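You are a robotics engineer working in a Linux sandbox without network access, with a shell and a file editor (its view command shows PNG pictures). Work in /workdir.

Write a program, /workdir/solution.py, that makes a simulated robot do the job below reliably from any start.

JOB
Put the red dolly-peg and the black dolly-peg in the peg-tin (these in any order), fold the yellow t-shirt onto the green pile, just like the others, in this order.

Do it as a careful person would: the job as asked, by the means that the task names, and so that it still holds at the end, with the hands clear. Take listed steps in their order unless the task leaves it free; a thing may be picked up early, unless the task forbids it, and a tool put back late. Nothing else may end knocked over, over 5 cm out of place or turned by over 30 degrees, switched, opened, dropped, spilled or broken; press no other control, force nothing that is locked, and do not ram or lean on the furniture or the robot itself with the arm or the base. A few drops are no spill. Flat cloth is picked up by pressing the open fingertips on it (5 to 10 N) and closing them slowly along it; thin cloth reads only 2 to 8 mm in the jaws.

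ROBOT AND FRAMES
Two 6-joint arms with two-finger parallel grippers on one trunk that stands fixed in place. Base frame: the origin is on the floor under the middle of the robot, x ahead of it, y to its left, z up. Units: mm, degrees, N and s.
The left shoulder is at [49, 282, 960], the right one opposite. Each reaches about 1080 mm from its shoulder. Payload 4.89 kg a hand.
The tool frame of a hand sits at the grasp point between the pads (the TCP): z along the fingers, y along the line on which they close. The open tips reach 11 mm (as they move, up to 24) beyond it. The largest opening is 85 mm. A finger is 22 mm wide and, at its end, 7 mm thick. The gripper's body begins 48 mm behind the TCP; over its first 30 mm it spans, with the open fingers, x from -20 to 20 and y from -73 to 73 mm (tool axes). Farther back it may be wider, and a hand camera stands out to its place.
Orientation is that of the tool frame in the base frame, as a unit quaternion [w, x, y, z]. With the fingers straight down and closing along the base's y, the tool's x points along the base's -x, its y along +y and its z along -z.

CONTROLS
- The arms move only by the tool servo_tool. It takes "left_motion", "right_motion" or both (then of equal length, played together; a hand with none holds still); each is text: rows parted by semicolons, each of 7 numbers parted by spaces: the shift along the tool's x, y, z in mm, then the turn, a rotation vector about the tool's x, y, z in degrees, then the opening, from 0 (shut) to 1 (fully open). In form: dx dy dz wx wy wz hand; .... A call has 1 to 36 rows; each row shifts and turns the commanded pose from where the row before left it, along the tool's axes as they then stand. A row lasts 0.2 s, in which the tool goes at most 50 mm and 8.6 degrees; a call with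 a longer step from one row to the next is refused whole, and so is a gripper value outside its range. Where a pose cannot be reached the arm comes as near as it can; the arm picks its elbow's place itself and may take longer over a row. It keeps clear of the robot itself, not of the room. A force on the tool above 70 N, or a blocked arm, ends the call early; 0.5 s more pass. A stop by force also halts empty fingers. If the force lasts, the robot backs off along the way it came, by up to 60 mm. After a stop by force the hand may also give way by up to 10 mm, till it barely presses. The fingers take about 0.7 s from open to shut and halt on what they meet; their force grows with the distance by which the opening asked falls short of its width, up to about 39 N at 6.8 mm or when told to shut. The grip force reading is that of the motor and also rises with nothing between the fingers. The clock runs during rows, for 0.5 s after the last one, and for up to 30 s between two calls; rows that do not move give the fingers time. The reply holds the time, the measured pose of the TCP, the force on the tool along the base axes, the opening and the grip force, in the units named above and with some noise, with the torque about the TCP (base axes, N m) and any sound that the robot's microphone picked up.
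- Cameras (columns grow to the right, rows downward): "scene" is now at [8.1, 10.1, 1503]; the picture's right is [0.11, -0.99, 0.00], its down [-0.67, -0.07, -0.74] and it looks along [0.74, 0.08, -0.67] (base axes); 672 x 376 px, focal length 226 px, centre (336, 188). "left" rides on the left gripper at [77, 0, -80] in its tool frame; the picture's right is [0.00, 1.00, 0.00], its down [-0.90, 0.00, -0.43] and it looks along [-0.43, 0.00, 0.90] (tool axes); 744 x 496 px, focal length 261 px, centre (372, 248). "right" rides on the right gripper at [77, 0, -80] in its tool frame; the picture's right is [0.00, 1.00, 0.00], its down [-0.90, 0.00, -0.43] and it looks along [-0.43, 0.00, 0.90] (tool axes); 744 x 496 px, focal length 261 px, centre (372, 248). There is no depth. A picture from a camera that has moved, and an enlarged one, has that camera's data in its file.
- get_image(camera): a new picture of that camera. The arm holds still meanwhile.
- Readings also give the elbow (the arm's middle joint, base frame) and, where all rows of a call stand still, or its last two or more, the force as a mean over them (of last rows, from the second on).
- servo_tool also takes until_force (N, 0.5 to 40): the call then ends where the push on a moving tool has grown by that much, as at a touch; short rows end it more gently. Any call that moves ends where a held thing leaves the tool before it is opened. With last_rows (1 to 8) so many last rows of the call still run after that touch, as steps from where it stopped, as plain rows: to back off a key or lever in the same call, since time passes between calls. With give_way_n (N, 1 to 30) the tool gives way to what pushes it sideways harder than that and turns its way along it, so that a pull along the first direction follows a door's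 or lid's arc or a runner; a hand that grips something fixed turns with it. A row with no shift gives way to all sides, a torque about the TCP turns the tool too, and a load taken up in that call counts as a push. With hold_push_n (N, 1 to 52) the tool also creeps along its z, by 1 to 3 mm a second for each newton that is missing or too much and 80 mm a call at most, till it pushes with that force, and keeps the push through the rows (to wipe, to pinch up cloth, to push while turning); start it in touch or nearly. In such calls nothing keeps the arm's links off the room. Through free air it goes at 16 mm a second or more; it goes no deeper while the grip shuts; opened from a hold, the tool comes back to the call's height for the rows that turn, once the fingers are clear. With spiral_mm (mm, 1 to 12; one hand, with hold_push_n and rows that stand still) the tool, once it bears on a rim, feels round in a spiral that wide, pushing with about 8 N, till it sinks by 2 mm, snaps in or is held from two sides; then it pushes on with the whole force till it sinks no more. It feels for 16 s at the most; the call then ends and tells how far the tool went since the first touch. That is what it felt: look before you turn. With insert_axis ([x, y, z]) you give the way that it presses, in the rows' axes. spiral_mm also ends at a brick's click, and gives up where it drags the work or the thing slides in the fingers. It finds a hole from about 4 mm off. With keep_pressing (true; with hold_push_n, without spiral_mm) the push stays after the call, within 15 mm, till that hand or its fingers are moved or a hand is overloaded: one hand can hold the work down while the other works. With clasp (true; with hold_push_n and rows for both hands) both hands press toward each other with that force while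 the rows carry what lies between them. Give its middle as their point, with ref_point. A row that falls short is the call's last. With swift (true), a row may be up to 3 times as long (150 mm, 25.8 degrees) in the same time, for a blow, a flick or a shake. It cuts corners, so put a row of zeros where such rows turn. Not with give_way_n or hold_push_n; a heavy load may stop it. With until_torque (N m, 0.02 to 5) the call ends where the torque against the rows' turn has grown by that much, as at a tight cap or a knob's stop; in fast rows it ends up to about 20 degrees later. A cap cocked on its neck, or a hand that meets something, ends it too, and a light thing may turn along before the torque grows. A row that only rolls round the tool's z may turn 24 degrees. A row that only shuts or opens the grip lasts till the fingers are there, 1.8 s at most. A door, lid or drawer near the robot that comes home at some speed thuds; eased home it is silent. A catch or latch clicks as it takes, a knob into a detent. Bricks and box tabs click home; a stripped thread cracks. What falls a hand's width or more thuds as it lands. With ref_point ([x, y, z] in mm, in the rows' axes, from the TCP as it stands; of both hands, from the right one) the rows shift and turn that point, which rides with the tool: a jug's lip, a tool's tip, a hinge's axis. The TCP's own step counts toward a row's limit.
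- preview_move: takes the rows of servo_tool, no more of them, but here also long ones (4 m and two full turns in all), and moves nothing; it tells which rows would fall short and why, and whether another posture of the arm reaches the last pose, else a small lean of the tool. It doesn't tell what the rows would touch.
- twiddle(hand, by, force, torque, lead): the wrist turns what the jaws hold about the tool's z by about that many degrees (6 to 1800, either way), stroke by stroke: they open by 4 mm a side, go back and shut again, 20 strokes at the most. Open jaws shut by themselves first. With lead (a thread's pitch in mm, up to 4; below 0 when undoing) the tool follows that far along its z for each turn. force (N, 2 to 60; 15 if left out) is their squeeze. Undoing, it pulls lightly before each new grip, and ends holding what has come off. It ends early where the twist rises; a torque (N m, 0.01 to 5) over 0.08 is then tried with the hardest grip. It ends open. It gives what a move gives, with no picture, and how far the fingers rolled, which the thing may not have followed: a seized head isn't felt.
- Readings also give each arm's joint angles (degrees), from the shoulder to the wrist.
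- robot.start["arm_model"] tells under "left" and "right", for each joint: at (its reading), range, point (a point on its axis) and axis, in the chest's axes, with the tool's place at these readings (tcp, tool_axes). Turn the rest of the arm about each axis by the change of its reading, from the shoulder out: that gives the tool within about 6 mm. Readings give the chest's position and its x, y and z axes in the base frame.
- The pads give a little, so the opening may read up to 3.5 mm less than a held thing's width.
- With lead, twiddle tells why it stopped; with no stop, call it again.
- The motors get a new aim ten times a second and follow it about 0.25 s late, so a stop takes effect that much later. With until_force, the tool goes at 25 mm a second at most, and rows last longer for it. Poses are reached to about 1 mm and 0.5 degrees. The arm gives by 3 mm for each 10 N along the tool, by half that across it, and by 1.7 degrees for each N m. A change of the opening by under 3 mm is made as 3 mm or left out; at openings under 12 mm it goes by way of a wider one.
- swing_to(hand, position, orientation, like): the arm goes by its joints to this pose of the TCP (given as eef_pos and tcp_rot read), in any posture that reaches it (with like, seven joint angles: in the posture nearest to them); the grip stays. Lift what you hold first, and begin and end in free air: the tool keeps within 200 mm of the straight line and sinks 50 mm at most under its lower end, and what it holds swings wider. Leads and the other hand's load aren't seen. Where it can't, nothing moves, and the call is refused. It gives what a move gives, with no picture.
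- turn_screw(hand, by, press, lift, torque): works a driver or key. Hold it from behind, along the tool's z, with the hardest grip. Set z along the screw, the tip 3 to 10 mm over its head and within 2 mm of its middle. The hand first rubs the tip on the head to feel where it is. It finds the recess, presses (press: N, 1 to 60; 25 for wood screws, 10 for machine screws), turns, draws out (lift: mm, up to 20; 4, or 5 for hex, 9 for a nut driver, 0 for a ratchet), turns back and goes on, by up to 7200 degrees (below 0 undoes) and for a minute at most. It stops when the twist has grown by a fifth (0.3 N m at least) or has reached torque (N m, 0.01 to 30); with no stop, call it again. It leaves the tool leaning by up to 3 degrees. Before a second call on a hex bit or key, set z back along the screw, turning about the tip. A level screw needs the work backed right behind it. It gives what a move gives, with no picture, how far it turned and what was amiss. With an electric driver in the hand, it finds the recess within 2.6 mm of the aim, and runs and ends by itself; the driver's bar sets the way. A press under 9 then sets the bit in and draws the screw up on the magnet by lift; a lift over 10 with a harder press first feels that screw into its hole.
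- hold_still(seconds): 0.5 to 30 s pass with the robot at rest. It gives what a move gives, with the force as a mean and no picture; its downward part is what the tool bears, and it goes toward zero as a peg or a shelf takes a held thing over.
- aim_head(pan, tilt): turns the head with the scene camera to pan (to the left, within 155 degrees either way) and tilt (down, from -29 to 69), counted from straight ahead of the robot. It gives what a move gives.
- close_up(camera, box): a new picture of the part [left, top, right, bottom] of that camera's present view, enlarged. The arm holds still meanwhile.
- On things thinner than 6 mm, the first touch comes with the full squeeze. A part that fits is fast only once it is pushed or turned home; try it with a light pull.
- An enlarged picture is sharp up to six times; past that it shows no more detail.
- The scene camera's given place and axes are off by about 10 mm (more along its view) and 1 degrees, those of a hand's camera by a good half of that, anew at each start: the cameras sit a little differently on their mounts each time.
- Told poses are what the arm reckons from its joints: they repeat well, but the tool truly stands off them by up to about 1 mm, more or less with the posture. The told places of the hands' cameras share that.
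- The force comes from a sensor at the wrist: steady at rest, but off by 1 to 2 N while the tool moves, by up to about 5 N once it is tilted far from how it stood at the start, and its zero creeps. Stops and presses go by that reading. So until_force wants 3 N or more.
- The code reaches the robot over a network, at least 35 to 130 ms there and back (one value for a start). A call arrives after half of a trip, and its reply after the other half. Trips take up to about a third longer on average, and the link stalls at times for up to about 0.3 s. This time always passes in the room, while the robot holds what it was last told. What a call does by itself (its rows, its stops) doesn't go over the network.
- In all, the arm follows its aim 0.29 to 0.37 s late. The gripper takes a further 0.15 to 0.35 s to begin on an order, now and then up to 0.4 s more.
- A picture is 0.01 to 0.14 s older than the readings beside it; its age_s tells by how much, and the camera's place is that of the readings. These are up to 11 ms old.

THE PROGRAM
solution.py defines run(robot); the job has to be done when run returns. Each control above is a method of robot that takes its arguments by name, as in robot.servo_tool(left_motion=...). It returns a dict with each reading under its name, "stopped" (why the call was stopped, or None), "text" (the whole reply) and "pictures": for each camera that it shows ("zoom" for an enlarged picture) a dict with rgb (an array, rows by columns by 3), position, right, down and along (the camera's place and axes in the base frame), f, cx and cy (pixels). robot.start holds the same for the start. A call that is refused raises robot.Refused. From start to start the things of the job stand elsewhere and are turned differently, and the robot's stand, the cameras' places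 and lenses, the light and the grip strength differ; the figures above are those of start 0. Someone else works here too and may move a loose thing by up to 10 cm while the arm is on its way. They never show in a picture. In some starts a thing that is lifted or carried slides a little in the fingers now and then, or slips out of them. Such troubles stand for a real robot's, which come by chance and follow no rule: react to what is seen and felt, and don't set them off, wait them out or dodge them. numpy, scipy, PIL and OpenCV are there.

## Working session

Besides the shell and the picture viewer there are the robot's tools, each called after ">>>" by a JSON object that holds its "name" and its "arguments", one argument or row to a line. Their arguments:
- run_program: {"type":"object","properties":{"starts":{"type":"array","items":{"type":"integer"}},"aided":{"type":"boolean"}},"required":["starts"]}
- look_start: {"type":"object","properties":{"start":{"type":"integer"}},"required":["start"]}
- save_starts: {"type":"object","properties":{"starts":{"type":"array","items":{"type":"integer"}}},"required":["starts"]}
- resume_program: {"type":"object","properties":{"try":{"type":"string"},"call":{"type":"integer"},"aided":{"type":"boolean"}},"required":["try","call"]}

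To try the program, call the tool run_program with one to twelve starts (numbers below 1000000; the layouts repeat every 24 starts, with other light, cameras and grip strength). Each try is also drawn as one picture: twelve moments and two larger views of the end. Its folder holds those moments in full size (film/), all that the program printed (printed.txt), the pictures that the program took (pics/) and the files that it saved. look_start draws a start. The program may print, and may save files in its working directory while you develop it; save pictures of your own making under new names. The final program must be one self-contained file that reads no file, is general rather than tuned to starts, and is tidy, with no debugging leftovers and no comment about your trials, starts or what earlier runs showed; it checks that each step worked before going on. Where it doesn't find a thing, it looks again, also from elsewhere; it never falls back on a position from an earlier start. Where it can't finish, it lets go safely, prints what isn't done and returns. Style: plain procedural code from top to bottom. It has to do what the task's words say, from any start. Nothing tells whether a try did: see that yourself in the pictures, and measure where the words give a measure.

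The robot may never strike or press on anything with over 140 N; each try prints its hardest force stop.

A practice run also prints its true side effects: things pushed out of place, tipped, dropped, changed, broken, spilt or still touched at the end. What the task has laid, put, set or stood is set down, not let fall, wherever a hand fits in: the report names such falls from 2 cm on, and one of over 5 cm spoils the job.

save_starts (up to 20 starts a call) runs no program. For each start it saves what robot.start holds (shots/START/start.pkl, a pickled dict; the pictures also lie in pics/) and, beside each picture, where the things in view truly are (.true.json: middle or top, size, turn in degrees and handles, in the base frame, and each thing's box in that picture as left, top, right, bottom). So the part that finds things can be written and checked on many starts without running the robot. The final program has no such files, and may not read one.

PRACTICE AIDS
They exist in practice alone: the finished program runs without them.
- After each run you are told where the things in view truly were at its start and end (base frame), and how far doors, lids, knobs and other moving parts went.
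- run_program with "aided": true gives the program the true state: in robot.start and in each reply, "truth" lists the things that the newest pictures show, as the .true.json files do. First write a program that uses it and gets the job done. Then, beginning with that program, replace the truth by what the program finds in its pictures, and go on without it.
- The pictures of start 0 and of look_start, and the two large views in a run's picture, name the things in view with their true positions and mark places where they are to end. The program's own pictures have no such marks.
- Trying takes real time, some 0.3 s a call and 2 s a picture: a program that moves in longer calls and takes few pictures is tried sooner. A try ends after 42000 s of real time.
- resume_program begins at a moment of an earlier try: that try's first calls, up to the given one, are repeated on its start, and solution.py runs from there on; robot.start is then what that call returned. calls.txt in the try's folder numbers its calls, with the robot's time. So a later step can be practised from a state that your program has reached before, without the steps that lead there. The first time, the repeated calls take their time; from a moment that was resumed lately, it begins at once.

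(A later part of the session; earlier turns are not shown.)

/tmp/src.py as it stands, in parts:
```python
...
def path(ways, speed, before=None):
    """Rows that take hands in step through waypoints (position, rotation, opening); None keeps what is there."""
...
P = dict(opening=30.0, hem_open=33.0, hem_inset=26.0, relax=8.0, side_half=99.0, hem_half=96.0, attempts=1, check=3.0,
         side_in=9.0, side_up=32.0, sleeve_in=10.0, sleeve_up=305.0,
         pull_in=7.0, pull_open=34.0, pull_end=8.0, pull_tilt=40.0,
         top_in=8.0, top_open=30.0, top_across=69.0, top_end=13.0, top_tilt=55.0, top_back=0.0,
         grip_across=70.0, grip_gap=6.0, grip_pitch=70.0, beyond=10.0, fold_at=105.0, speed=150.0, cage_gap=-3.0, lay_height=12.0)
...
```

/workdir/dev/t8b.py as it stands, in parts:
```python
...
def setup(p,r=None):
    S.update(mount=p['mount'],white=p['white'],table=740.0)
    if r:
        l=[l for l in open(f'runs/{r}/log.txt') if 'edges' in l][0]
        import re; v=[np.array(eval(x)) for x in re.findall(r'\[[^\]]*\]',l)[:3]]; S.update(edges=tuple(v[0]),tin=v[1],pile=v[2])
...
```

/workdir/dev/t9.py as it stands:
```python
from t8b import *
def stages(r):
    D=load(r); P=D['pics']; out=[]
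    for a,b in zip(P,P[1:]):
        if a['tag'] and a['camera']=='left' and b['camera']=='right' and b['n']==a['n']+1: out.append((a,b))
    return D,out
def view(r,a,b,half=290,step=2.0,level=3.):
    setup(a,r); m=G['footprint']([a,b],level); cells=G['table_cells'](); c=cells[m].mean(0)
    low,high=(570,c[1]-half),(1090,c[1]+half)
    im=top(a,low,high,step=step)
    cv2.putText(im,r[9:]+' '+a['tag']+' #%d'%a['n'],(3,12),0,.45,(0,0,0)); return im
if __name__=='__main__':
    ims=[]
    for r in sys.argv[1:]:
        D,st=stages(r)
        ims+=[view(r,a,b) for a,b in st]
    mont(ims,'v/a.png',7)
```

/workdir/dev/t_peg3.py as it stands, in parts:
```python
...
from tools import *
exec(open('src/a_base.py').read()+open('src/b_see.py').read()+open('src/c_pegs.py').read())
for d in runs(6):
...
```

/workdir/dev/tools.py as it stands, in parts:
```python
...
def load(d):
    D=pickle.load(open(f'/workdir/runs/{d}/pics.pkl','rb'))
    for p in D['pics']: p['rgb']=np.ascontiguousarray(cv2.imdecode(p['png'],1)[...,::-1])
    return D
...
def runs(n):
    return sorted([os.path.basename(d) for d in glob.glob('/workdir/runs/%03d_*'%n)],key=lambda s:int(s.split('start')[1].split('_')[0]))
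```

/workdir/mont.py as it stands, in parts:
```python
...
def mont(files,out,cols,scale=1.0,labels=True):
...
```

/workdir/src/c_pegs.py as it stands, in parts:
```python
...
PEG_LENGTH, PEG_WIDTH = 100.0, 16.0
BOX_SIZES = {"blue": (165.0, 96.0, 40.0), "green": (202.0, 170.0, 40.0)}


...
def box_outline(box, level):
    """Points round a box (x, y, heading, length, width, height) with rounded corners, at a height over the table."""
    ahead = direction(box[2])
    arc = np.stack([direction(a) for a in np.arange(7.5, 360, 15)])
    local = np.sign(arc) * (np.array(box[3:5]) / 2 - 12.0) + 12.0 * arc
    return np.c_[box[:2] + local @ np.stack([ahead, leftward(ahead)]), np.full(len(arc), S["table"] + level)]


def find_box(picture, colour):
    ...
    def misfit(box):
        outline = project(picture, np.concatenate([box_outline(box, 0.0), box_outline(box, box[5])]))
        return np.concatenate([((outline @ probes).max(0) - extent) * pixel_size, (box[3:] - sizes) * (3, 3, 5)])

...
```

View /workdir/v/b.png

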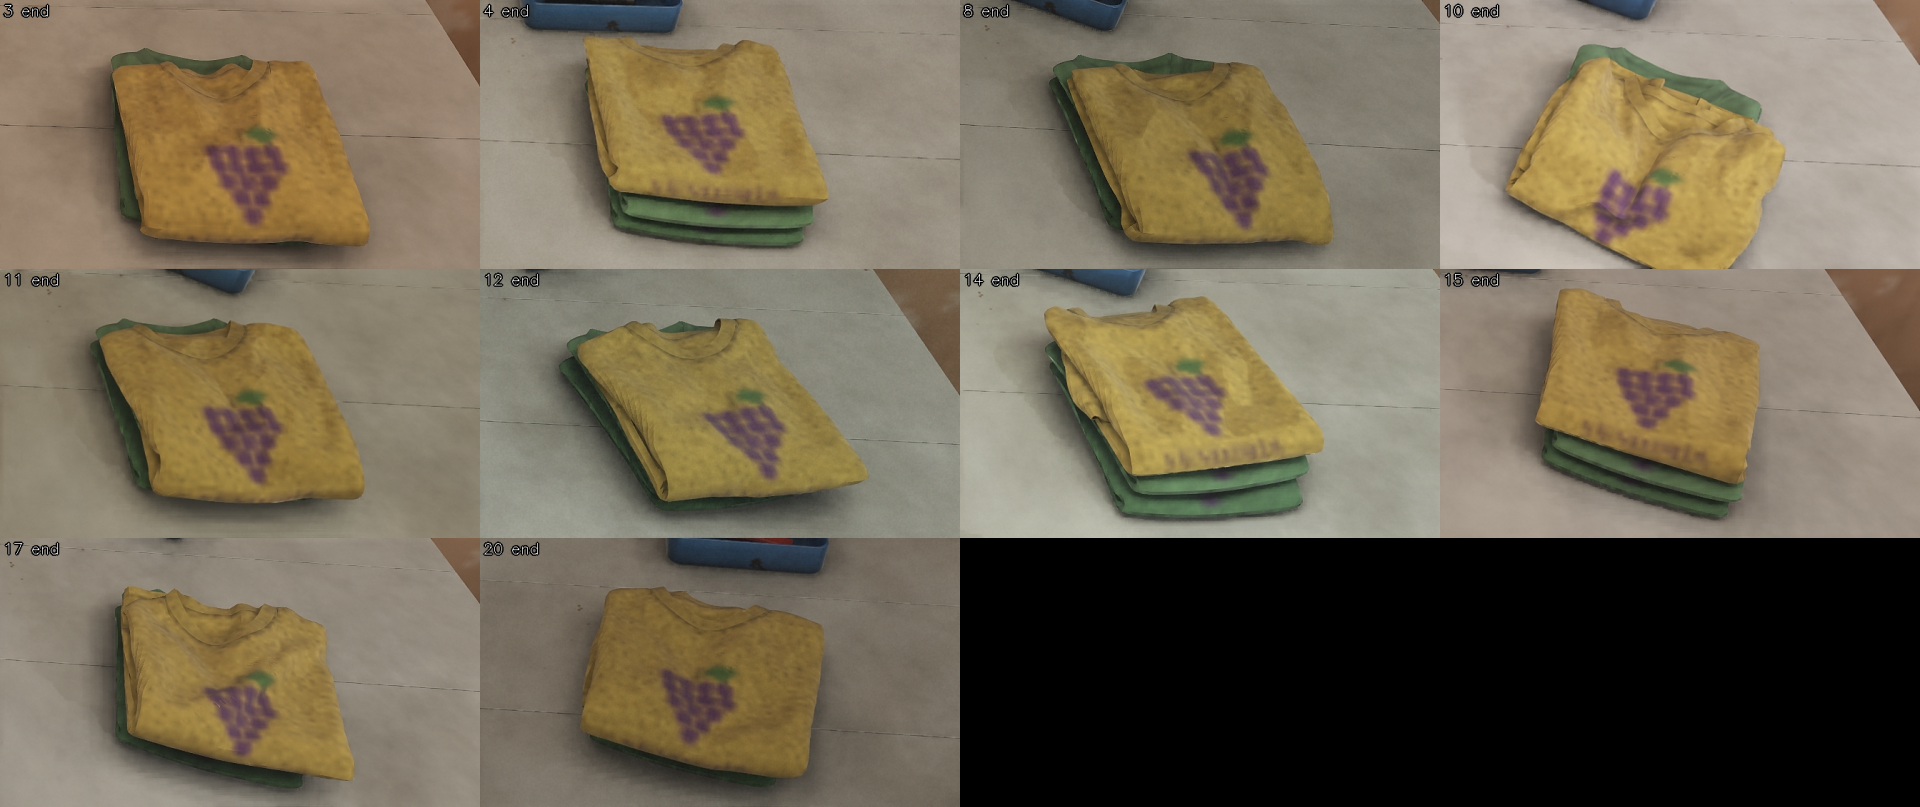

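View /workdir/v/a.png

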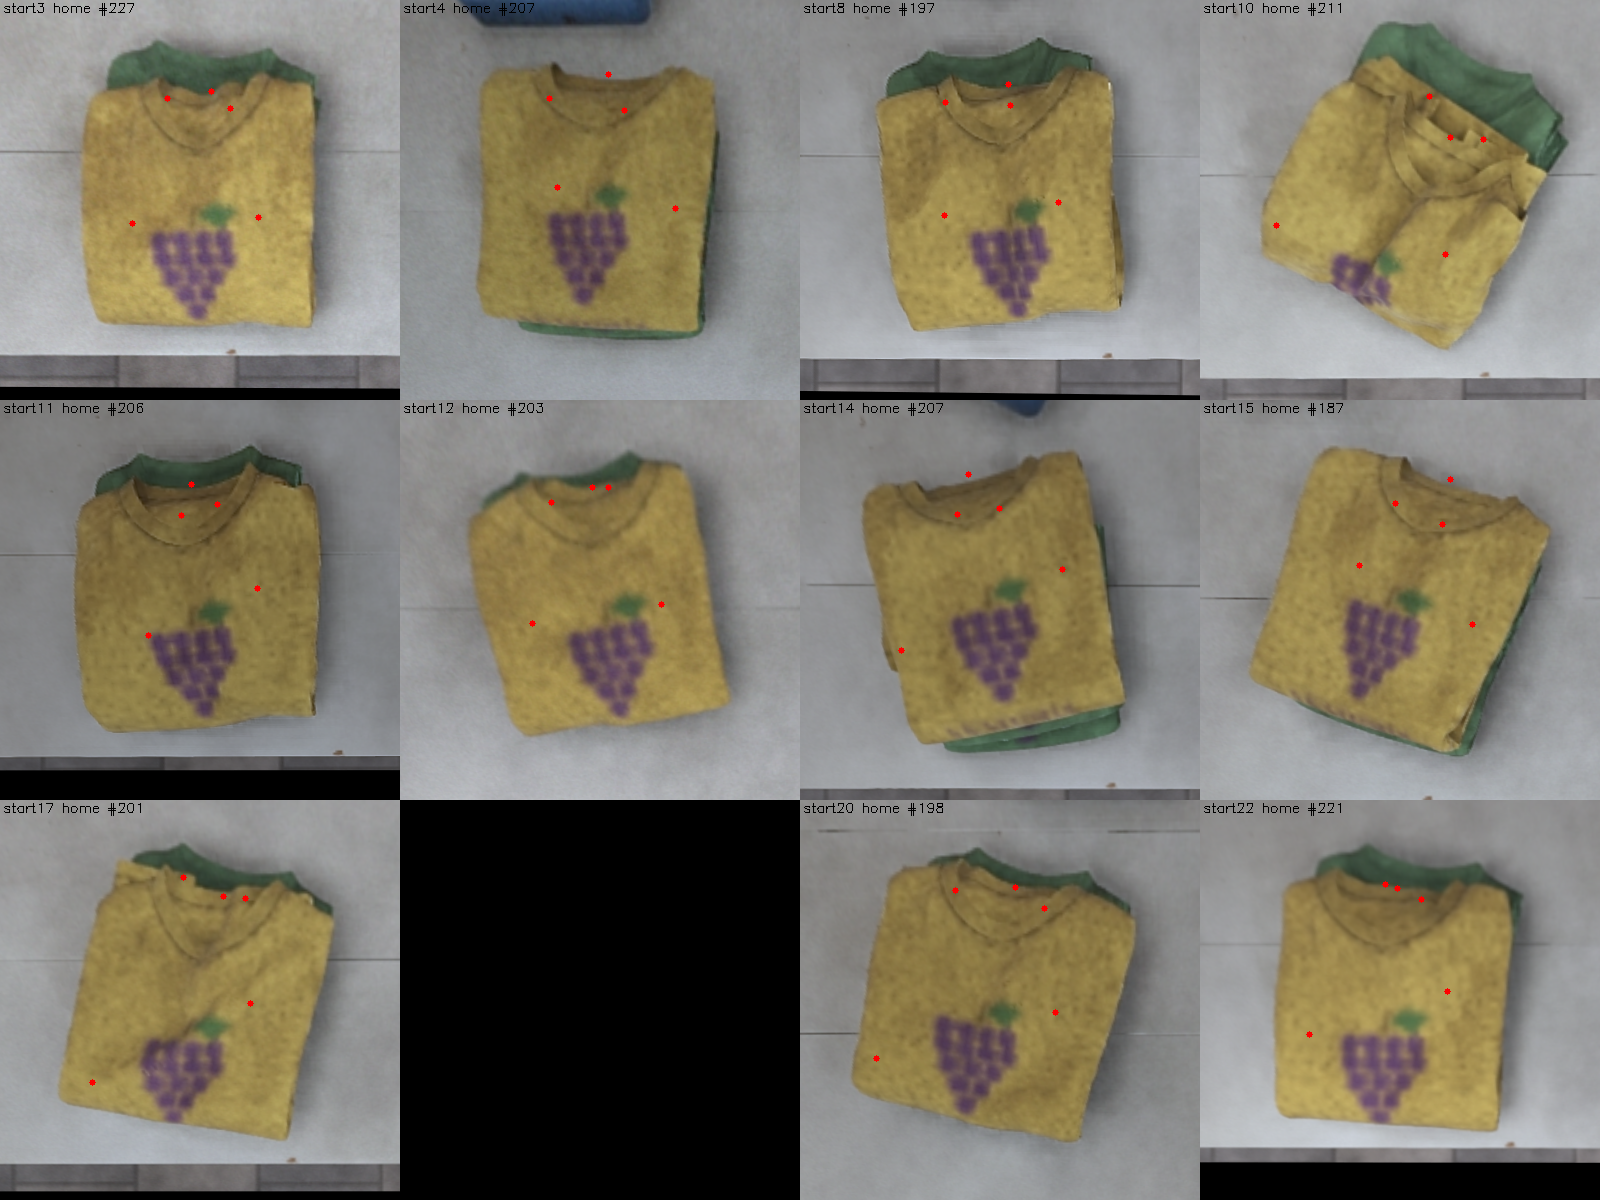

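```bash
cd /workdir && cat > dev/t23.py <<'E'
from t12 import *
for n in sys.argv[1:]:
  for r in runs(int(n)):
    D=load(r); P=[p for p in D['pics'] if not p['tag']]
    tr=None; out=[]
    for p in P[9:]:
        t=[t for t in p['truth'] or [] if t['name'] in('peg tin',)]
        if t: tr=t[0]
        if tr is None or p['camera']=='left' or not np.any(p['mount']['scene']): continue
        if p['camera']=='right' and not (8<p['reply']['right_grip_width']<22): continue
        setup(p,r); b=G['find_box'](p,'blue')
        if b is None: out.append(p['camera'][0]+' None'); continue
        c=np.array(tr.get('top',tr.get('centre'))[:2]); 
        out.append('%s%s %.0f'%(p['camera'][0],(b[:2]-c).round().astype(int).tolist(),G['wrap'](b[2]-tr['yaw'],180)))
    print(r,' '.join(dict.fromkeys(out)))
E
python3 - <<'E'
import pickle
D=pickle.load(open('runs/016_start12/pics.pkl','rb'))
print([t for t in D['pics'][14]['truth'] if 'tin' in t['name']])
E
python3 dev/t23.py 16 15 14
```

```text
[{'name': 'peg tin', 'top': [1106.0, -352.0, 744.0], 'size': [164.0, 94.0], 'yaw': -68.0}]
016_start3 s[8, -4] 1 r[6, 1] -0 s[7, -4] 1 s[7, -4] 2 r[4, -1] -0
016_start4 s[6, -2] 0 s[6, -2] -0 r[5, 3] -1 r[1, 0] -0
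016_start8 s[4, -2] -1 r[6, -4] -0 s[4, -2] -0 r None
016_start10 s[8, -2] -1 s[7, -2] -1 s[6, -1] -1 r None s[5, 0] -1
016_start11 s[3, 1] -1 r None s[2, 1] -1 r[5, 1] -0
016_start12 s[6, -3] -1 s[6, -3] 0 s[5, -2] -0 s[5, -3] -1 r[8, 1] 1 s[6, -3] -0 r[8, -1] 2
016_start14 s[4, -3] -1 s[4, -3] -2 r None r[7, 0] -2
016_start15 s[6, -2] 1 r[2, 0] -0 r[2, 1] -0
016_start17 s[6, -1] -1 s[6, -1] -2 r[4, 0] -0 s[5, -1] -2 r[9, 0] -3
016_start18 s[5, 1] 0 s[5, 0] 1 s[4, 1] 0 r[4, 1] 0 s[6, 1] 0 r[4, 1] 1
016_start20 s[6, -3] 1 s[6, -3] 2 r[1, 0] -0 s[5, -3] 1
016_start22 s[4, -4] 2 r[1, -1] -0 s[5, -3] 2 r[0, -1] -0
015_start0 s[5, -1] 2 s[5, -1] 1 r[1, 1] 0 r[1, 1] -0
015_start9 s[7, -3] -0 r None s[7, -3] 0 r[9, 2] 4
015_start10 s[7, -1] -1 s[6, -2] -1 s[6, -1] -1 r None s[4, 0] -1
015_start19 s[4, -1] 0 s[3, -1] 0 s[4, -1] -1 s[3, -1] -0 r[1, 0] 0 s[4, -2] 1 r[2, 0] 0
015_start22 s[5, -4] 1 s[4, -4] 1 s[4, -3] 1 r[1, 0] -0 s[5, -3] 1 r[5, 0] -1
015_start23 s[7, -1] -0 s[8, -2] 0 r[3, -1] 1 s[8, -2] -0 s[7, -2] 0 r[5, -1] 0
014_start0 s[5, -1] 1 s[4, -1] 1 r[4, 2] -0 s[4, -2] 1 r[1, 1] 0
014_start1 s[9, -1] 1 s[9, -2] 2 s[9, -2] 1 r[4, 0] 0 s[8, -2] 1 r[10, -1] -2
014_start2 s[5, 0] 1 s[7, -1] 1 s[6, 0] 2 r[4, 2] -0 s[5, 0] 2
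014_start5 s[3, -4] 0 s[4, -4] 0 r[-1, 0] -1 r[0, 0] -1
014_start6 s[5, 0] -1 s[5, 0] -0 r None
014_start7 s[3, -2] -0 r[3, -1] 1 s[3, -1] -1 s[3, -2] -1 r[2, 1] 0
014_start9 s[8, -3] -1 s[7, -2] -1 r[2, 0] 0 r[3, 0] 0
014_start13 s[3, -1] -2 s[3, -2] -2 s[3, -2] -1 r None s[1, 0] -1 s[3, -1] -1 r[4, -4] -3
014_start16 s[5, -1] 1 r[5, 0] 1 s[6, -1] 1
014_start19 s[4, -1] -0 r[1, 0] -0 r[2, 0] 0
014_start22 s[3, -4] 2 s[3, -4] 1 r[7, 0] -1 r[5, 1] -1
014_start23 s[7, -1] -0 r[6, -1] 0 r[3, 0] -1
```

```bash
cd /workdir && grep -h "edges" runs/01[456]_start*/log.txt | sed 's/.*tin \(\[[^]]*\]\) pile \(\[[^]]*\]\).*/\1 \2/' | head -30; python3 - <<'E'
import sys; sys.path.insert(0,'dev')
from t12 import *
ims=[]
for r in ('016_start12','016_start3','016_start17'):
    D=load(r); P=[p for p in D['pics'] if not p['tag']]
    for p in ([p for p in P if p['camera']=='scene'][-1], [p for p in P if p['camera']=='right' and 8<p['reply']['right_grip_width']<22][-1]):
        setup(p,r); t=[t for q in P for t in q['truth'] or [] if t['name']=='peg tin'][0]
        box=np.array([*t['top'][:2],t['yaw'],166,96,40.])
        px=G['project'](p,np.concatenate([G['box_outline'](box,0.),G['box_outline'](box,40.)]))
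        lo=np.maximum(px.min(0).astype(int)-12,0); hi=px.max(0).astype(int)+12; s=600/(hi-lo)[0]
        m=G['morph'](G['colours'](p)['blue'],cv2.MORPH_CLOSE,2)
        im=cv2.resize(bgr(p,'')[lo[1]:hi[1],lo[0]:hi[0]],None,fx=s,fy=s,interpolation=cv2.INTER_NEAREST); mm=cv2.resize(m[lo[1]:hi[1],lo[0]:hi[0]].astype(np.uint8),None,fx=s,fy=s,interpolation=cv2.INTER_NEAREST)
        cv2.drawContours(im,cv2.findContours(mm,cv2.RETR_EXTERNAL,cv2.CHAIN_APPROX_NONE)[0],-1,(0,255,0),1)
        for q in px: cv2.circle(im,tuple(((q-lo+.5)*s).astype(int).tolist()),2,(0,0,255),-1)
        ims.append(im)
mont(ims,'v/a.png',2)
E
```

```text
[1052.4, -341.5, 266.9, 162.8, 94.9, 35.9] [756.2, -357.3, -11.6, 199.4, 170.5, 39.8]
[1108.6, -370.7, 265.2, 164.4, 95.1, 35.9] [777.9, -456.2, 13.8, 201.9, 168.9, 39.2]
[1039.5, -514.2, 52.4, 163.6, 88.7, 38.2] [775.2, -525.1, 19.3, 201.9, 165.1, 39.6]
[1048.7, -224.0, -71.1, 163.6, 95.3, 35.6] [784.4, -290.2, 19.7, 201.6, 168.6, 39.4]
[1034.0, -147.9, -74.5, 163.3, 95.4, 36.5] [750.2, -193.3, 7.8, 200.7, 170.1, 39.7]
[1083.6, -333.2, 257.9, 161.9, 94.5, 34.5] [790.2, -300.4, 3.4, 198.3, 169.7, 39.5]
[1076.9, -194.8, 266.7, 164.0, 90.5, 38.4] [852.1, -239.3, -8.0, 199.3, 170.5, 39.7]
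[1072.9, -193.3, -56.3, 163.8, 95.4, 36.0] [771.2, -225.4, 24.9, 201.8, 169.3, 39.7]
[1095.3, -482.8, 251.1, 163.0, 94.7, 33.9] [838.1, -488.7, 16.3, 201.5, 167.2, 39.1]
[1087.2, -405.4, -57.5, 163.1, 95.2, 36.8] [792.0, -424.0, -25.8, 198.1, 170.8, 39.6]
[1081.6, -348.5, -82.7, 163.3, 94.9, 35.1] [835.7, -324.0, -12.5, 195.4, 170.4, 39.7]
[1065.9, -564.9, -75.4, 163.6, 95.6, 35.5] [820.7, -710.1, -12.2, 201.1, 169.9, 37.0]
[1052.6, -340.6, 86.9, 163.2, 94.5, 36.9] [757.0, -357.0, -11.6, 199.0, 170.5, 39.7]
[1079.2, -369.1, 58.7, 163.3, 87.9, 38.2] [778.4, -358.3, -32.5, 197.9, 169.9, 39.5]
[1033.4, -148.3, -73.9, 163.1, 95.5, 37.3] [750.4, -193.8, 8.2, 200.8, 170.1, 39.7]
[1078.7, -194.5, 266.1, 164.3, 93.4, 37.0] [851.0, -238.6, -8.0, 198.2, 170.4, 39.6]
[1073.9, -193.6, -56.0, 163.5, 94.8, 36.5] [771.5, -225.3, 25.2, 201.8, 169.4, 39.6]
[1065.3, -565.1, -73.8, 163.6, 95.7, 35.8] [820.4, -709.8, -12.2, 201.3, 169.8, 37.3]
[1080.1, -369.2, 58.6, 163.3, 88.2, 38.2] [779.1, -358.8, -32.5, 198.7, 170.0, 39.5]
[1032.5, -443.9, 55.9, 163.5, 86.4, 39.2] [751.8, -392.7, 1.3, 198.7, 169.8, 39.5]
[1112.1, -354.8, -68.3, 163.5, 95.5, 34.9] [815.2, -400.1, 16.5, 201.6, 168.1, 39.2]
[1074.9, -337.8, 61.4, 163.5, 92.7, 36.0] [800.0, -375.4, 8.3, 201.1, 169.4, 39.1]
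[1043.3, -272.8, 268.8, 164.2, 94.8, 35.9] [776.6, -414.7, -18.5, 197.4, 171.2, 39.7]
[1092.3, -440.4, 55.1, 163.8, 88.3, 39.0] [785.6, -440.4, -11.5, 199.1, 170.3, 39.7]
[1071.6, -348.3, -72.8, 163.4, 95.7, 35.1] [751.6, -505.5, 1.3, 201.1, 169.3, 38.2]
[1074.4, -257.6, 268.8, 163.7, 95.1, 35.7] [839.0, -179.7, -18.9, 198.5, 169.8, 39.6]
[1078.6, -194.4, 87.2, 164.0, 94.6, 36.8] [851.6, -238.7, -8.0, 198.7, 170.5, 39.6]
[1079.3, -290.6, 89.8, 164.3, 95.3, 36.7] [768.9, -292.2, -5.4, 199.6, 170.6, 39.8]
[1014.0, -270.9, -89.0, 163.3, 95.2, 36.9] [787.0, -327.6, -1.1, 200.0, 170.1, 39.6]
[1024.6, -362.3, 61.4, 163.9, 91.1, 39.0] [767.4, -415.2, 1.7, 201.3, 169.9, 39.6]
```

View /workdir/v/a.png

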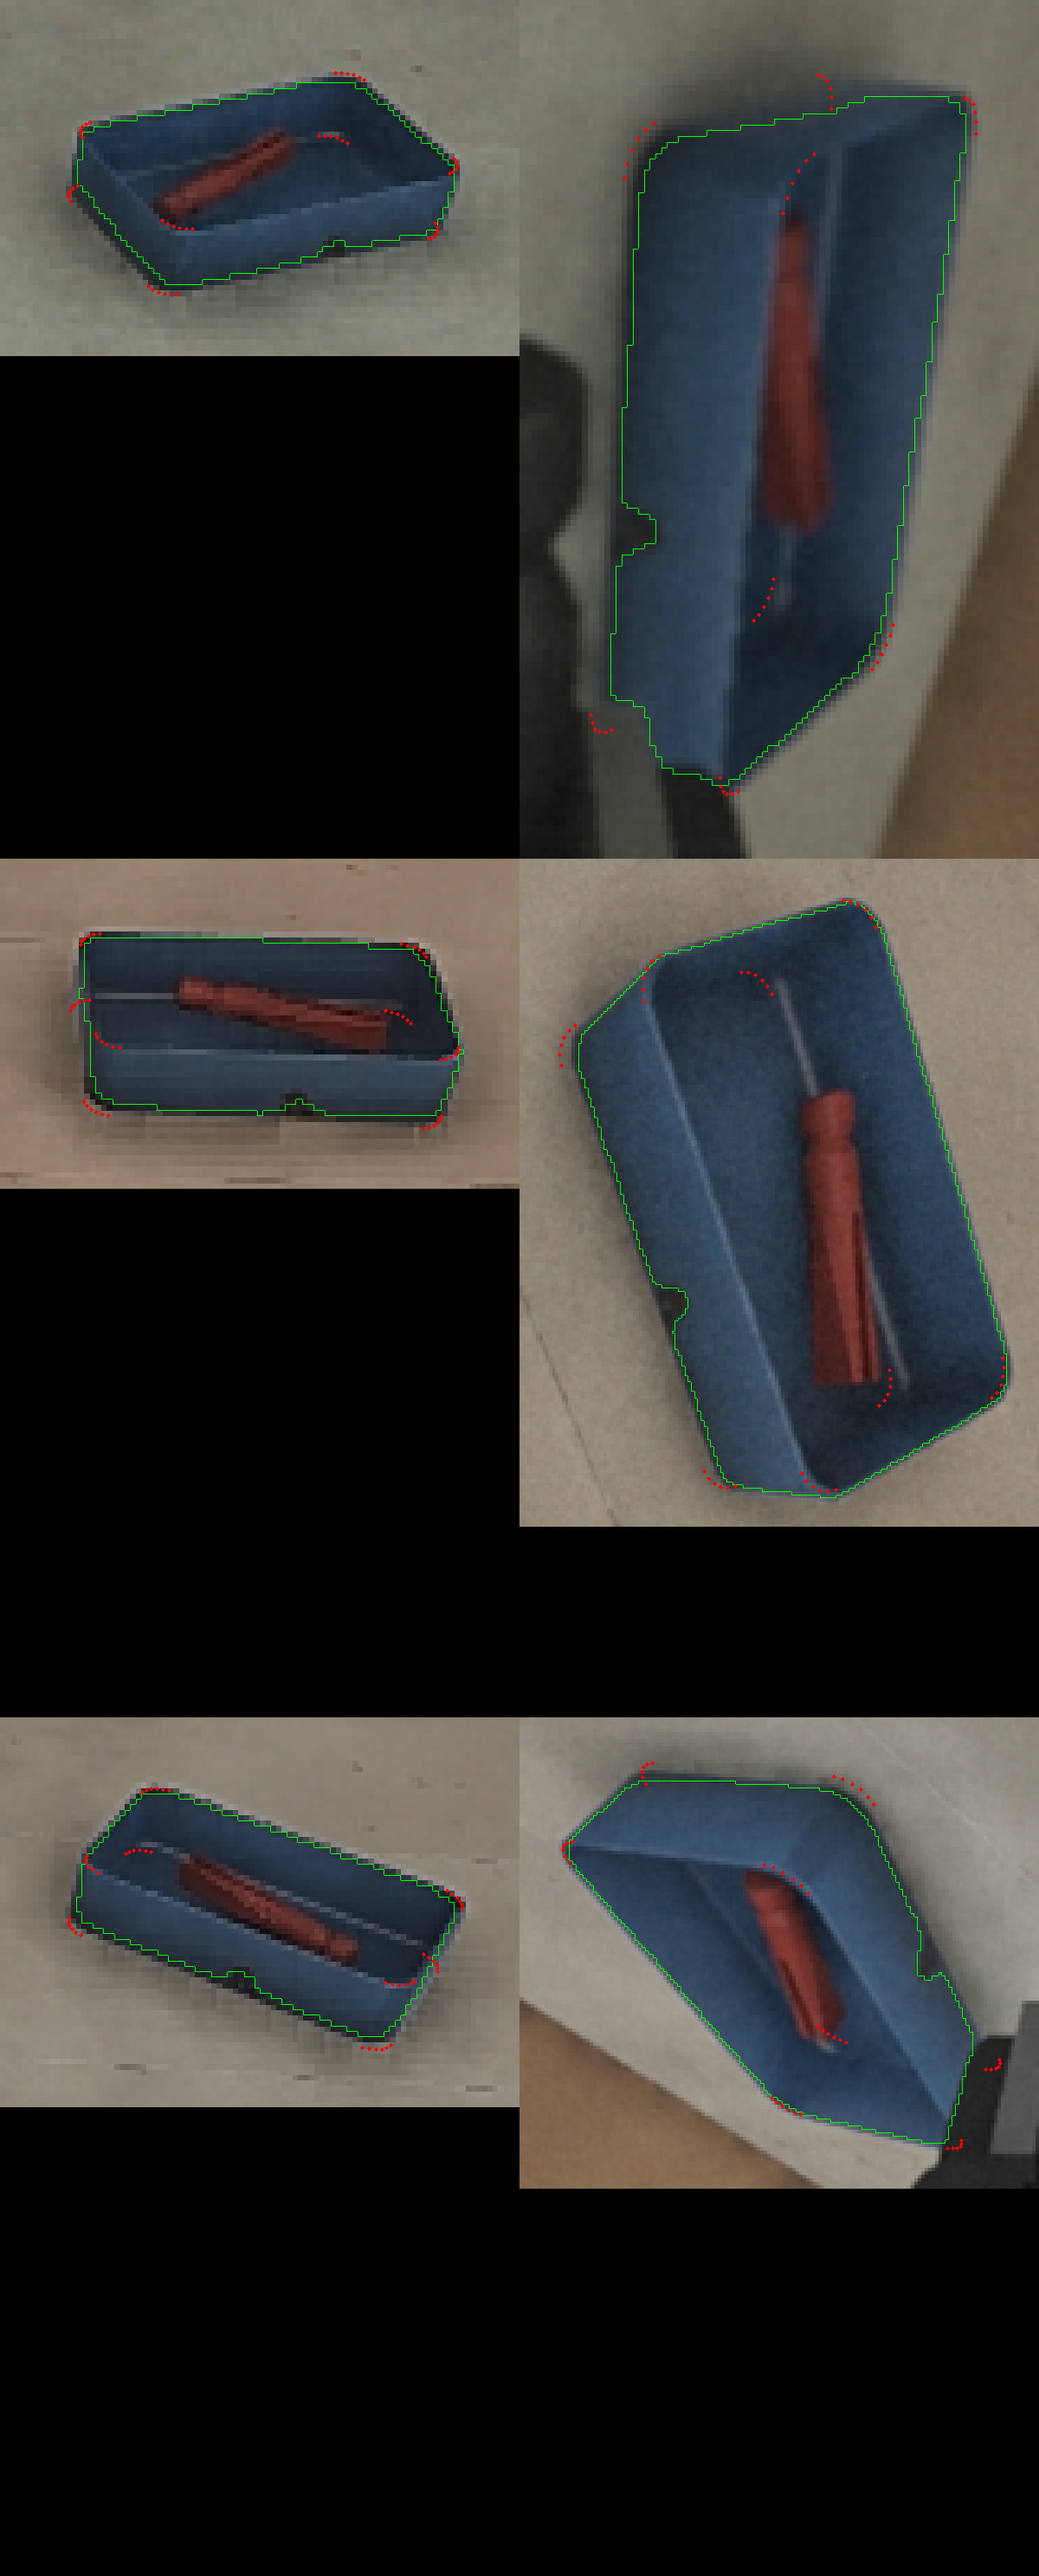

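```bash
cd /workdir && python3 - <<'E'
s=open('src/c_pegs.py').read()
s=s.replace('''BOX_SIZES = {"blue": (165.0, 96.0, 40.0), "green": (202.0, 170.0, 40.0)}''','''BOX_SIZES = {"blue": (165.0, 96.0, 40.0), "green": (202.0, 170.0, 40.0)}
SHADED_FOOT = {"blue": 7.0, "green": 0.0}''')
s=s.replace("box_outline(box, 0.0), box_outline(box, box[5])]))","box_outline(box, SHADED_FOOT[colour]), box_outline(box, box[5])]))")
open('src/c_pegs.py','w').write(s)
E
python3 dev/t23.py 16 14; python3 - <<'E'
import sys; sys.path.insert(0,'dev')
from t12 import *
for r in runs(16):
    D=load(r); p=[p for p in D['pics'] if not p['tag'] and p['camera']=='scene'][-1]; setup(p,r); print(G['find_box'](p,'blue').round(1))
E
```

```text
016_start3 s[1, -2] 0 s[0, -2] 0 r[-1, -2] -1 s[0, -1] 0 s[0, -2] 1 s[0, -1] 1 r[1, -1] -0
016_start4 s[0, 0] -0 s[0, 0] -1 r[-1, -1] -1 s[-1, 0] -0 r[-2, 1] -0
016_start8 s[-1, 0] -0 r[-4, -7] -0 s[-1, -1] -0 r None
016_start10 s[0, 1] -1 s[-1, 1] -1 r None s[-1, 2] -1
016_start11 s[-2, 3] -1 r None r[-3, 0] -1
016_start12 s[-3, 0] -1 s[-3, 0] 0 s[-3, 0] -0 r[-3, 3] 2 s[-2, 0] -0 r[-2, 0] 2
016_start14 s[-3, -1] -1 s[-3, 0] -1 r None s[-4, 0] -1 r[-1, -2] -3
016_start15 s[-1, 0] 1 r[-2, 0] -0 r[-2, 1] -0
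016_start17 s[0, 1] -1 r[2, 1] -1 r[2, -2] -4
016_start18 s[-3, 3] 0 s[-3, 3] 1 r[-3, 2] 0 r[-3, 2] 1
016_start20 s[-2, -1] 1 s[-1, -1] 1 r[-2, 0] -0 r[-2, 0] -1
016_start22 s[-3, -2] 1 s[-3, -2] 2 r[-2, -1] -1 r[-3, -1] -0
014_start0 s[-2, 1] 0 s[-3, 1] 1 r[-1, 0] -1 r[-2, 1] 0
014_start1 s[1, 1] 1 r[0, 1] 0 r[0, -3] -2
014_start2 s[-3, 2] 1 s[-2, 2] 1 s[-2, 3] 2 r[-1, 0] -0 s[-3, 2] 2 r[-2, 0] -0
014_start5 s[-5, 0] 0 r[-3, 1] -1
014_start6 s[-2, 2] -0 s[-2, 2] 0 s[-2, 3] 0 r None
014_start7 s[-5, 1] -0 r[-2, 0] 1 s[-6, 1] -1 s[-5, 1] -1 r[-3, 1] 0
014_start9 s[0, 1] -1 s[0, 2] -1 r[-1, -1] 0
014_start13 s[-3, 2] -1 s[-4, 2] -1 s[-3, 2] -0 r None s[-4, 3] -0 r[-4, -5] -3
014_start16 s[-2, 1] 1 r[-1, 0] 1
014_start19 s[-3, 0] -1 r[-2, 0] -0 s[-3, 0] -0 r[-2, 0] 0
014_start22 s[-3, -3] 1 r[-2, -5] -1 r[-2, -2] -1
014_start23 s[-1, 0] -0 s[-1, 0] 0 r[-2, -1] 1 r[0, -1] -1
[1072.2 -288.6   88.9  164.5   95.7   39.7]
[1007.5 -269.   -89.4  163.5   95.8   39.8]
[1019.7 -360.5   61.8  164.2   95.7   39.8]
[1074.5 -367.2   59.   163.    94.2   39.6]
[1028.  -441.9   56.2  163.2   94.2   39.7]
[1103.1 -352.   -68.6  162.8   95.7   39.6]
[1067.4 -335.4   61.8  162.8   95.2   39.6]
[1035.9 -270.8  268.5  164.1   95.5   39.7]
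[1087.1 -437.9   56.1  163.5   95.4   39.8]
[1062.5 -345.7  -72.6  162.7   95.7   39.8]
[1067.6 -255.7   89.4  163.4   95.5   39.6]
[1071.  -193.2   86.9  163.9   95.5   39.7]
```

```bash
cd /workdir && sed -i 's/SHADED_FOOT = {"blue": 7.0/SHADED_FOOT = {"blue": 5.5/' src/c_pegs.py && cat src/a_base.py && ls dev | tr '\n' ' '
```

```text
import itertools

import cv2
import numpy as np
from scipy import ndimage
from scipy.optimize import least_squares
from scipy.spatial.transform import Rotation

HANDS = ("left", "right")
SIDE = {"left": 1.0, "right": -1.0}
OTHER = {"left": "right", "right": "left"}
UP = np.array([0.0, 0.0, 1.0])
FULL_OPENING = 85.0

S = {}


class GiveUp(Exception):
    """A step cannot be finished."""


# ---------------------------------------------------------------- geometry

def unit(v):
    v = np.asarray(v, float)
    return v / max(np.linalg.norm(v), 1e-9)


def heading(v):
    return float(np.degrees(np.arctan2(v[1], v[0])))


def direction(degrees):
    return np.array([np.cos(np.radians(degrees)), np.sin(np.radians(degrees))])


def leftward(v):
    return np.array([-v[1], v[0]])


def wrap(degrees, period=360.0):
    return (degrees + period / 2) % period - period / 2


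def spin(axis, degrees):
    return Rotation.from_rotvec(np.multiply.outer(np.radians(degrees), unit(axis))).as_matrix()


def above(xy, height):
    """The point at that height over the table."""
    return np.array([xy[0], xy[1], S["table"] + height])


# ---------------------------------------------------------------- arms

def arm_base(hand):
    return np.array([60.0, 420.0 * SIDE[hand], 960.0])


def outward(hand, point):
    """The heading from an arm's base to a point."""
    return heading(np.asarray(point)[:2] - arm_base(hand)[:2])


def tool(yaw, pitch=0.0, lean=0.0, toward=0.0):
    """Fingers down, closing across the heading yaw, their tips pitched along it and then leant toward a heading."""
    turned = spin(UP, yaw) @ spin([0, 1, 0], -pitch) @ np.diag([-1.0, 1.0, -1.0])
    return spin([*leftward(direction(toward)), 0], -lean) @ turned


def posture(hand, position, rotation):
    """The stretch in mm that the arm has left at tool poses, the roll of its wrist and how far it is from locking."""
    along, across = rotation[..., 2], rotation[..., 0]
    wrist = position - 242.0 * along - arm_base(hand)
    flat = np.maximum(np.hypot(wrist[..., 0], wrist[..., 1]), 135.0)
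    angle = np.arctan2(wrist[..., 1], wrist[..., 0]) + SIDE[hand] * np.arcsin(134.0 / flat)
    link = np.cross(along, np.stack([-np.sin(angle), np.cos(angle), 0 * angle], -1))
    freedom = np.linalg.norm(link, axis=-1)
    link = link / np.maximum(freedom, 1e-6)[..., None]
    roll = np.degrees(np.arctan2((across * np.cross(along, link)).sum(-1), -(across * link).sum(-1)))
    end = wrist - 100.0 * link
    return 817.0 - np.hypot(end[..., 0] * np.cos(angle) + end[..., 1] * np.sin(angle), end[..., 2]), roll, freedom


def reach_left(hand, position, rotation):
    """The stretch that the arm has left at tool poses; below zero where it cannot take them."""
    stretch, roll, freedom = posture(hand, position, rotation)
    return np.where((np.abs(roll) < 165) & (freedom > 0.35), stretch, -100.0)


def leant_tool(hand, position, yaw, spare=12.0):
    """The most upright tool rotation with that yaw in which the arm reaches a point."""
    for lean in np.arange(0.0, 90.0, 2.0):
        rotation = tool(yaw, 0.0, lean, outward(hand, position))
        if reach_left(hand, position, rotation) >= spare:
            return rotation
    return tool(yaw, 0.0, 60.0, outward(hand, position))


def arm_balls(hand, position, rotation):
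    """Middles and radii of balls that fill an arm and its gripper."""
    base, along = arm_base(hand), rotation[:, 2]
    wrist = position - 242.0 * along
    angle = heading(wrist - base) + SIDE[hand] * np.degrees(np.arcsin(134.0 / max(np.hypot(*(wrist - base)[:2]), 135.0)))
    ahead, aside = spin(UP, angle).T[:2]
    end = wrist - 100.0 * unit(np.cross(along, aside))
    far, high = (end - base) @ ahead, (end - base)[2]
    span = min(np.hypot(far, high), 816.0)
    rise = np.arctan2(high, far) + np.arccos(min((425.0 ** 2 + span ** 2 - 392.0 ** 2) / (850.0 * span), 1.0))
    elbow, inward = base + 425.0 * (np.cos(rise) * ahead + np.sin(rise) * UP), -138.0 * SIDE[hand] * aside
    chain = [position - 90.0 * along, wrist, end, base + far * ahead + high * UP, elbow, elbow + inward, base + inward]
    links = np.concatenate([np.linspace(a, b, count) for a, b, count in zip(chain, chain[1:], (5, 3, 4, 9, 3, 7))])
    gripper = np.array([(0, 0, 10, 26), (0, -25, -28, 22), (0, 25, -28, 22), (0, -48, -70, 25), (0, 48, -70, 25),
                        (77, 0, -85, 24), (-52, 0, -112, 26)], float)
    return np.vstack([links, position + gripper[:, :3] @ rotation.T]), np.r_[np.repeat((46.0, 62.0), (21, 10)), gripper[:, 3]]


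def arms_gap(these, those):
    """The least room between the balls of the two arms, over pairs of their poses."""
    return min((np.linalg.norm(a[:, None] - b, axis=2) - radii[:, None] - others).min()
               for (a, radii), (b, others) in zip(these, those))


def note(reply):
    S["reply"] = reply
    return reply


def measured(hand):
    w, x, y, z = S["reply"][hand + "_tcp_rot"]
    return np.array(S["reply"][hand + "_eef_pos"], float), Rotation.from_quat([x, y, z, w]).as_matrix()


def grip_width(hand):
    return S["reply"][hand + "_grip_width"]


def place(hand):
    return S["aim"][hand][0].copy()


def row_steps(pose, rows):
    position, rotation = pose[:2]
    steps = []
    for next_position, next_rotation, opening in rows:
        turn = Rotation.from_matrix(rotation.T @ next_rotation).as_rotvec(degrees=True)
        steps.append([*rotation.T @ (next_position - position), *turn, np.clip(opening / FULL_OPENING, 0, 1)])
        position, rotation = next_position, next_rotation
    return np.array(steps)


def play(rows, **options):
    """Play rows of (position, rotation, opening in mm) for one or both hands; return why it stopped, if it did."""
    count = len(next(iter(rows.values())))
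    for first in range(0, count, 36):
        part = {hand: rows[hand][first:first + 36] for hand in rows}
        steps = {hand: row_steps(S["aim"][hand], part[hand]) for hand in part}
        texts = {hand + "_motion": "; ".join(" ".join("%.3f" % v for v in step) for step in steps[hand]) for hand in part}
        sizes = np.linalg.norm(np.vstack(list(steps.values()))[:, :6].reshape(-1, 2, 3), axis=2)
        swift = {"swift": True} if (sizes > (49.9, 8.58)).any() else {}
        reply = note(S["robot"].servo_tool(**texts, **swift, **options))
        misses = {hand: np.linalg.norm(measured(hand)[0] - part[hand][-1][0]) for hand in part}
        stopped = reply["stopped"] or ("fell short" if max(misses.values()) > 22.0 else None)
        for hand in part:
            opening = part[hand][0 if stopped and abs(grip_width(hand) - part[hand][-1][2]) > 10 else -1][2]
            S["aim"][hand] = (*measured(hand), opening) if stopped or misses[hand] > 9.0 else part[hand][-1]
        if stopped:
            return stopped
    return None


def blend(hand, a, b, share):
    """A pose between two others, with the wrist rolled the way round that its joint allows."""
    position = a[0] + share * (b[0] - a[0])
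    swing = Rotation.align_vectors([b[1][:, 2]], [a[1][:, 2]])[0].as_rotvec()
    twist = heading(a[1].T @ Rotation.from_rotvec(-swing).as_matrix() @ b[1][:, 0])
    rolled = posture(hand, *a[:2])[1] - posture(hand, *b[:2])[1]
    twist = rolled + wrap(twist - rolled)
    rotation = Rotation.from_rotvec(share * swing).as_matrix() @ a[1] @ spin(UP, share * twist)
    return position, rotation, a[2] + share * (b[2] - a[2])


def path(ways, speed, before=None):
    """Rows that take hands in step through waypoints (position, rotation, opening); None keeps what is there."""
    rows = {hand: list(before[hand]) if before else [] for hand in ways}
    stations = {}
    for hand, way in ways.items():
        stations[hand] = [rows[hand][-1] if before else S["aim"][hand]]
        for point in way if isinstance(way, list) else [way]:
            last = stations[hand][-1]
            stations[hand].append(tuple(old if new is None else np.asarray(new, float) for old, new in zip(last, point)))
    legs = max(len(way) for way in stations.values()) - 1
    lengths = np.full(legs, 0.05)
    for hand, way in stations.items():
        way += [way[-1]] * (legs + 1 - len(way))
        for k in range(legs):
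            turn = 4 * Rotation.from_matrix(way[k][1].T @ blend(hand, way[k], way[k + 1], 0.25)[1]).magnitude()
            lengths[k] = max(lengths[k], np.linalg.norm(way[k + 1][0] - way[k][0]) / (0.2 * speed),
                             np.degrees(turn) / (16.0 if speed > 240 else 8.2))
    marks = np.concatenate([[0.0], np.cumsum(lengths)])
    paces = np.ones(int(np.ceil(marks[-1])) + (marks[-1] > 2))
    if len(paces) > 2:
        paces[[0, -1]] = 0.5
    for mark in np.cumsum(paces) / paces.sum() * marks[-1]:
        k = min(np.searchsorted(marks, mark) - 1, legs - 1)
        for hand, way in stations.items():
            rows[hand].append(blend(hand, way[k], way[k + 1], (mark - marks[k]) / lengths[k]))
    return rows


def move(ways, speed=220.0, **options):
    return play(path(ways, speed), **options)


def set_opening(openings):
    """Open or shut fingers where the hands stand."""
    return play({hand: [(*S["aim"][hand][:2], opening)] for hand, opening in openings.items()})


def parked(hand):
    """A waypoint beside the robot, out of the scene camera's view of the table."""
    return np.array([540.0, 610.0 * SIDE[hand], 1130.0]), tool(0.0), None


def withdraw(hands, height=150.0):
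    """Raise hands straight up and park them."""
    ways = {}
    for hand in hands:
        lifted = place(hand)
        lifted[2] = max(lifted[2], S["table"] + height)
        ways[hand] = [(lifted, None, None), parked(hand)]
    move(ways, speed=450.0)


def travel(goals):
    """Bring the hands through free air to a waypoint each, one after the other where the arms would meet."""
    stay = dict.fromkeys(HANDS, (None, None, None))
    for attempt in range(3):
        lifted = {}
        for hand in HANDS:
            rise = max(S["table"] + 170.0 - place(hand)[2], 0.0)
            lifted[hand] = (place(hand) + [*-0.3 * rise * direction(outward(hand, place(hand))), rise], None, None)
        orders = [[goals]] + [[{hand: goals[hand]}, goals] for hand in HANDS]
        orders += [[{hand: parked(hand)}, {hand: parked(hand), OTHER[hand]: goals[OTHER[hand]]}, goals] for hand in HANDS]
        best = -np.inf, None
        for order in orders[3 * (attempt > 0):]:
            rows = path({hand: [lifted[hand]] + [{**stay, **step}[hand] for step in order] for hand in HANDS}, 400.0)
            gap = arms_gap(*([arm_balls(hand, *row[:2]) for row in rows[hand][min(2, len(rows[hand]) - 1):]] for hand in HANDS))
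            best = max(best, (gap, rows), key=lambda pair: pair[0])
            if gap > 16:
                break
        if not play(best[1]):
            return
    raise GiveUp("an arm is held up")


def tip_reach(opening):
    """How far the fingertips stand out beyond the TCP at an opening."""
    return np.sqrt(57.0 ** 2 - (opening / 2 - 5.5) ** 2) - 32.8


def begin(robot):
    S.clear()
    S.update(robot=robot, table=740.0, white={}, whole={}, mount={camera: np.zeros(6) for camera in (*HANDS, "scene")})
    note(robot.start)
    S["aim"] = {hand: (*measured(hand), min(grip_width(hand), FULL_OPENING)) for hand in HANDS}

cloth.py col.py col2.py dbg.py e1.py e10.py e11.py e12.py e13.py e2.py e3.py e4.py e5.py e6.py e7.py e8.py e9.py fake.py jit.py joints.py l1.py l10.py l11.py l2.py l3.py l4.py l5.py l6.py l7.py l8.py l9.py lay24.py lib0.py mkstates.py old2_d_cloth.py old3_e_cloth.py old3_f_fold.py old4_e_cloth.py old4_f_fold.py old5_e_cloth.py old5_f_fold.py old_d_cloth.py pinches.py states.pkl t10.py t11.py t12.py t13.py t14.py t15.py t16.py t17.py t18.py t19.py t20.py t21.py t22.py t23.py t7.py t7b.py t7c.py t7d.py t7e.py t8.py t8b.py t8c.py t9.py t9b.py t9c.py t_cal.py t_cloth.py t_e5.py t_lay.py t_peg.py t_peg2.py t_peg3.py t_pile.py times.py tools.py world.py 
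```

```bash
cd /workdir && cat dev/fake.py | head -150; cat dev/l4.py dev/l7.py; cat dev/t_peg3.py | head -40
```

```text
"""Kinematic stand-in: checks row limits and reach of a program's moves."""
import numpy as np, pickle
from scipy.spatial.transform import Rotation as R
class Fake:
    class Refused(Exception): pass
    def __init__(s, G, k=0):
        s.G = G; s.start = pickle.load(open(f'/workdir/shots/{k}/start.pkl', 'rb')); s.t = 0
        s.pose = {}
        for h in ('left', 'right'):
            w, x, y, z = s.start[h + '_tcp_rot']; s.pose[h] = [np.array(s.start[h + '_eef_pos']), R.from_quat([x, y, z, w]).as_matrix(), 85.0]
    def reply(s):
        r = dict(stopped=None, text='', clock=s.t)
        for h, (p, m, w) in s.pose.items():
            q = R.from_matrix(m).as_quat()
            r.update({h + '_eef_pos': p.round(1).tolist(), h + '_tcp_rot': [q[3], *q[:3]], h + '_grip_width': max(w, 4.0), h + '_force': [0, 0, 0], h + '_mean force': [0, 0, 0], h + '_finger_force': 0})
        return r
    def hold_still(s, seconds): s.t += seconds + .5; return s.reply()
    def aim_head(s, **k): return s.reply()
    def servo_tool(s, **kw):
        f = 3 if kw.get('swift') else 1; n = 0
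        for h in s.pose:
            if h + '_motion' in kw:
                rows = np.array([[float(v) for v in r.split()] for r in kw[h + '_motion'].split(';')]); n = len(rows); worst = 999
                assert n <= 36
                for r in rows:
                    assert np.linalg.norm(r[:3]) <= 50 * f and np.linalg.norm(r[3:6]) <= 8.6 * f, r
                    p, m, w = s.pose[h]
                    s.pose[h] = [p + m @ r[:3], m @ R.from_rotvec(r[3:6], degrees=True).as_matrix(), r[6] * 85]
                    worst = min(worst, s.G['reach_left'](h, *s.pose[h][:2]))
                if worst < 0: print('  REACH', h, s.G['LOG']['tag'], round(float(worst)), s.pose[h][0].round(), np.round(s.G['posture'](h, *s.pose[h][:2]), 1))
        s.t += 0.2 * n + 0.65
        return s.reply()
from world import *
import time,sys
PILES={0:(765,-362,-11),1:(785,-456,15),5:(849,-488,19),9:(830,-712,-12),19:(761,-195,8),20:(846,-184,-16),22:(860,-240,-7),23:(780,-223,26),3:(778,-295,-5),10:(784,-365,-30),2:(800,-560,10),6:(770,-420,-20),7:(830,-330,25),13:(810,-500,-5),16:(770,-260,15)}
TINS={16:(1043,-223,-72),19:(1034,-148,-74),20:(1075,-258,89),22:(1079,-194,87),23:(1074,-194,-56)}
RIGHT={19:-500.,20:-605.,22:-660.,23:-610.,3:-605.,0:-705.}
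def make(k,seed=0,src='e12',**kw):
    G,w=start(source(src),seed,pile=PILES[k],near=638. if k==22 else 590.,**kw); S=G['S']
    S['pile'][:2]-=9*G['direction'](S['pile'][2]); S['pile'][2]-=1.5
    if k in RIGHT: w.edges=S['edges']=(w.edges[0],RIGHT[k],RIGHT[k]+1400)
    if k in TINS: S['tin'][:3]=TINS[k]
    S['robot']=G['_wrap_robot'](w); d0=G['describe']; h0=G['hanging_shirt']
    def describe(*a): w.snap(G['LOG']['tag'],span=700. if G['LOG']['tag'] not in('top','transfer','turn') else 400.); return d0(*a)
    def dev_look(t): w.snap(t,span=400.)
    G.update(describe=describe,dev_look=dev_look); return G,w
def finish(G,w,name,f):
    t=time.time()
    try: f()
    except Exception: import traceback; print(traceback.format_exc()[-400:])
    print(name,'real',round(time.time()-t),'active',round(w.active),'x',w.c.crossings(),sorted(set(x[:3] for x in w.warn)),flush=True)
    open('/tmp/log%s.txt'%name,'w').write('\n'.join(G['LOG']['lines'])); return w.film
def one(k):
    G,w=make(k); G['P'].update(G['VARIANTS'].get(k,{})); y=max(0,PILES[k][1]+370); w.lay(w.edges[0]+250,y,0); w.c.run(.3)
    f0=G['fit_shirt']; n=[0]
    def fit(s): n[0]+=1; l,m=f0(s); return l,(m if n[0]>2 else 9)
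    G['fit_shirt']=fit
    return finish(G,w,k,G['chain'])
if __name__=='__main__': sheet(pmap(one,[int(a) for a in sys.argv[1:]]))
from l4 import *
def one(k):
    G,w=make(k); G['P'].update(G['VARIANTS'].get(k,{})); S=G['S']; w.lay(900,700,0); w.c.run(.1); G['make_room']()
    w.lay(w.edges[0]+228,G['work_middle'](),np.random.default_rng(k).uniform(-5,5)); w.c.run(.3); G['make_room']=lambda:0
    return finish(G,w,k,G['chain'])
if __name__=='__main__': sheet(pmap(one,[int(a) for a in sys.argv[1:]]))
import sys,time;sys.path.insert(0,'dev')
from tools import *
exec(open('src/a_base.py').read()+open('src/b_see.py').read()+open('src/c_pegs.py').read())
for d in runs(6):
    P=load(d)['pics']; S.clear(); S.update(table=740.,white=P[-1]['white'],mount=P[-1]['mount'])
    S['edges']=(table_front(P[2:4],0),*table_ends(P[0])); S['tin']=tin=find_box(P[1],'blue'); S['pile']=find_pile(P[1])
    bb=best_bar; out=[]
    def best_bar(*a):
        r=bb(*a); out.append(r[0]); return r
    line=d[4:]
    for p in P[10:]:
        if p['camera']=='right' and p['f']>400:
            line+=' T['+' '.join('%.2f'%bb(p,colours(p)[c],tin[:2]-150,tin[:2]+150,754.,lambda c:in_box(tin,c))[0] for c in('red','soot'))+']'
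    for p in (P[1],[p for p in P if p['camera']=='scene'][-1]):
      for c in ('red','black'):
        out.clear(); t=time.time(); peg=find_peg(p,c); t=time.time()-t
        line+=' %s %.2f/%.2f %s'%(c[0],*out,peg and np.round([*peg[0][:2],peg[1]]).astype(int).tolist() if p is P[1] else '')
    print(line,'%.1fs'%t); best_bar=bb
```

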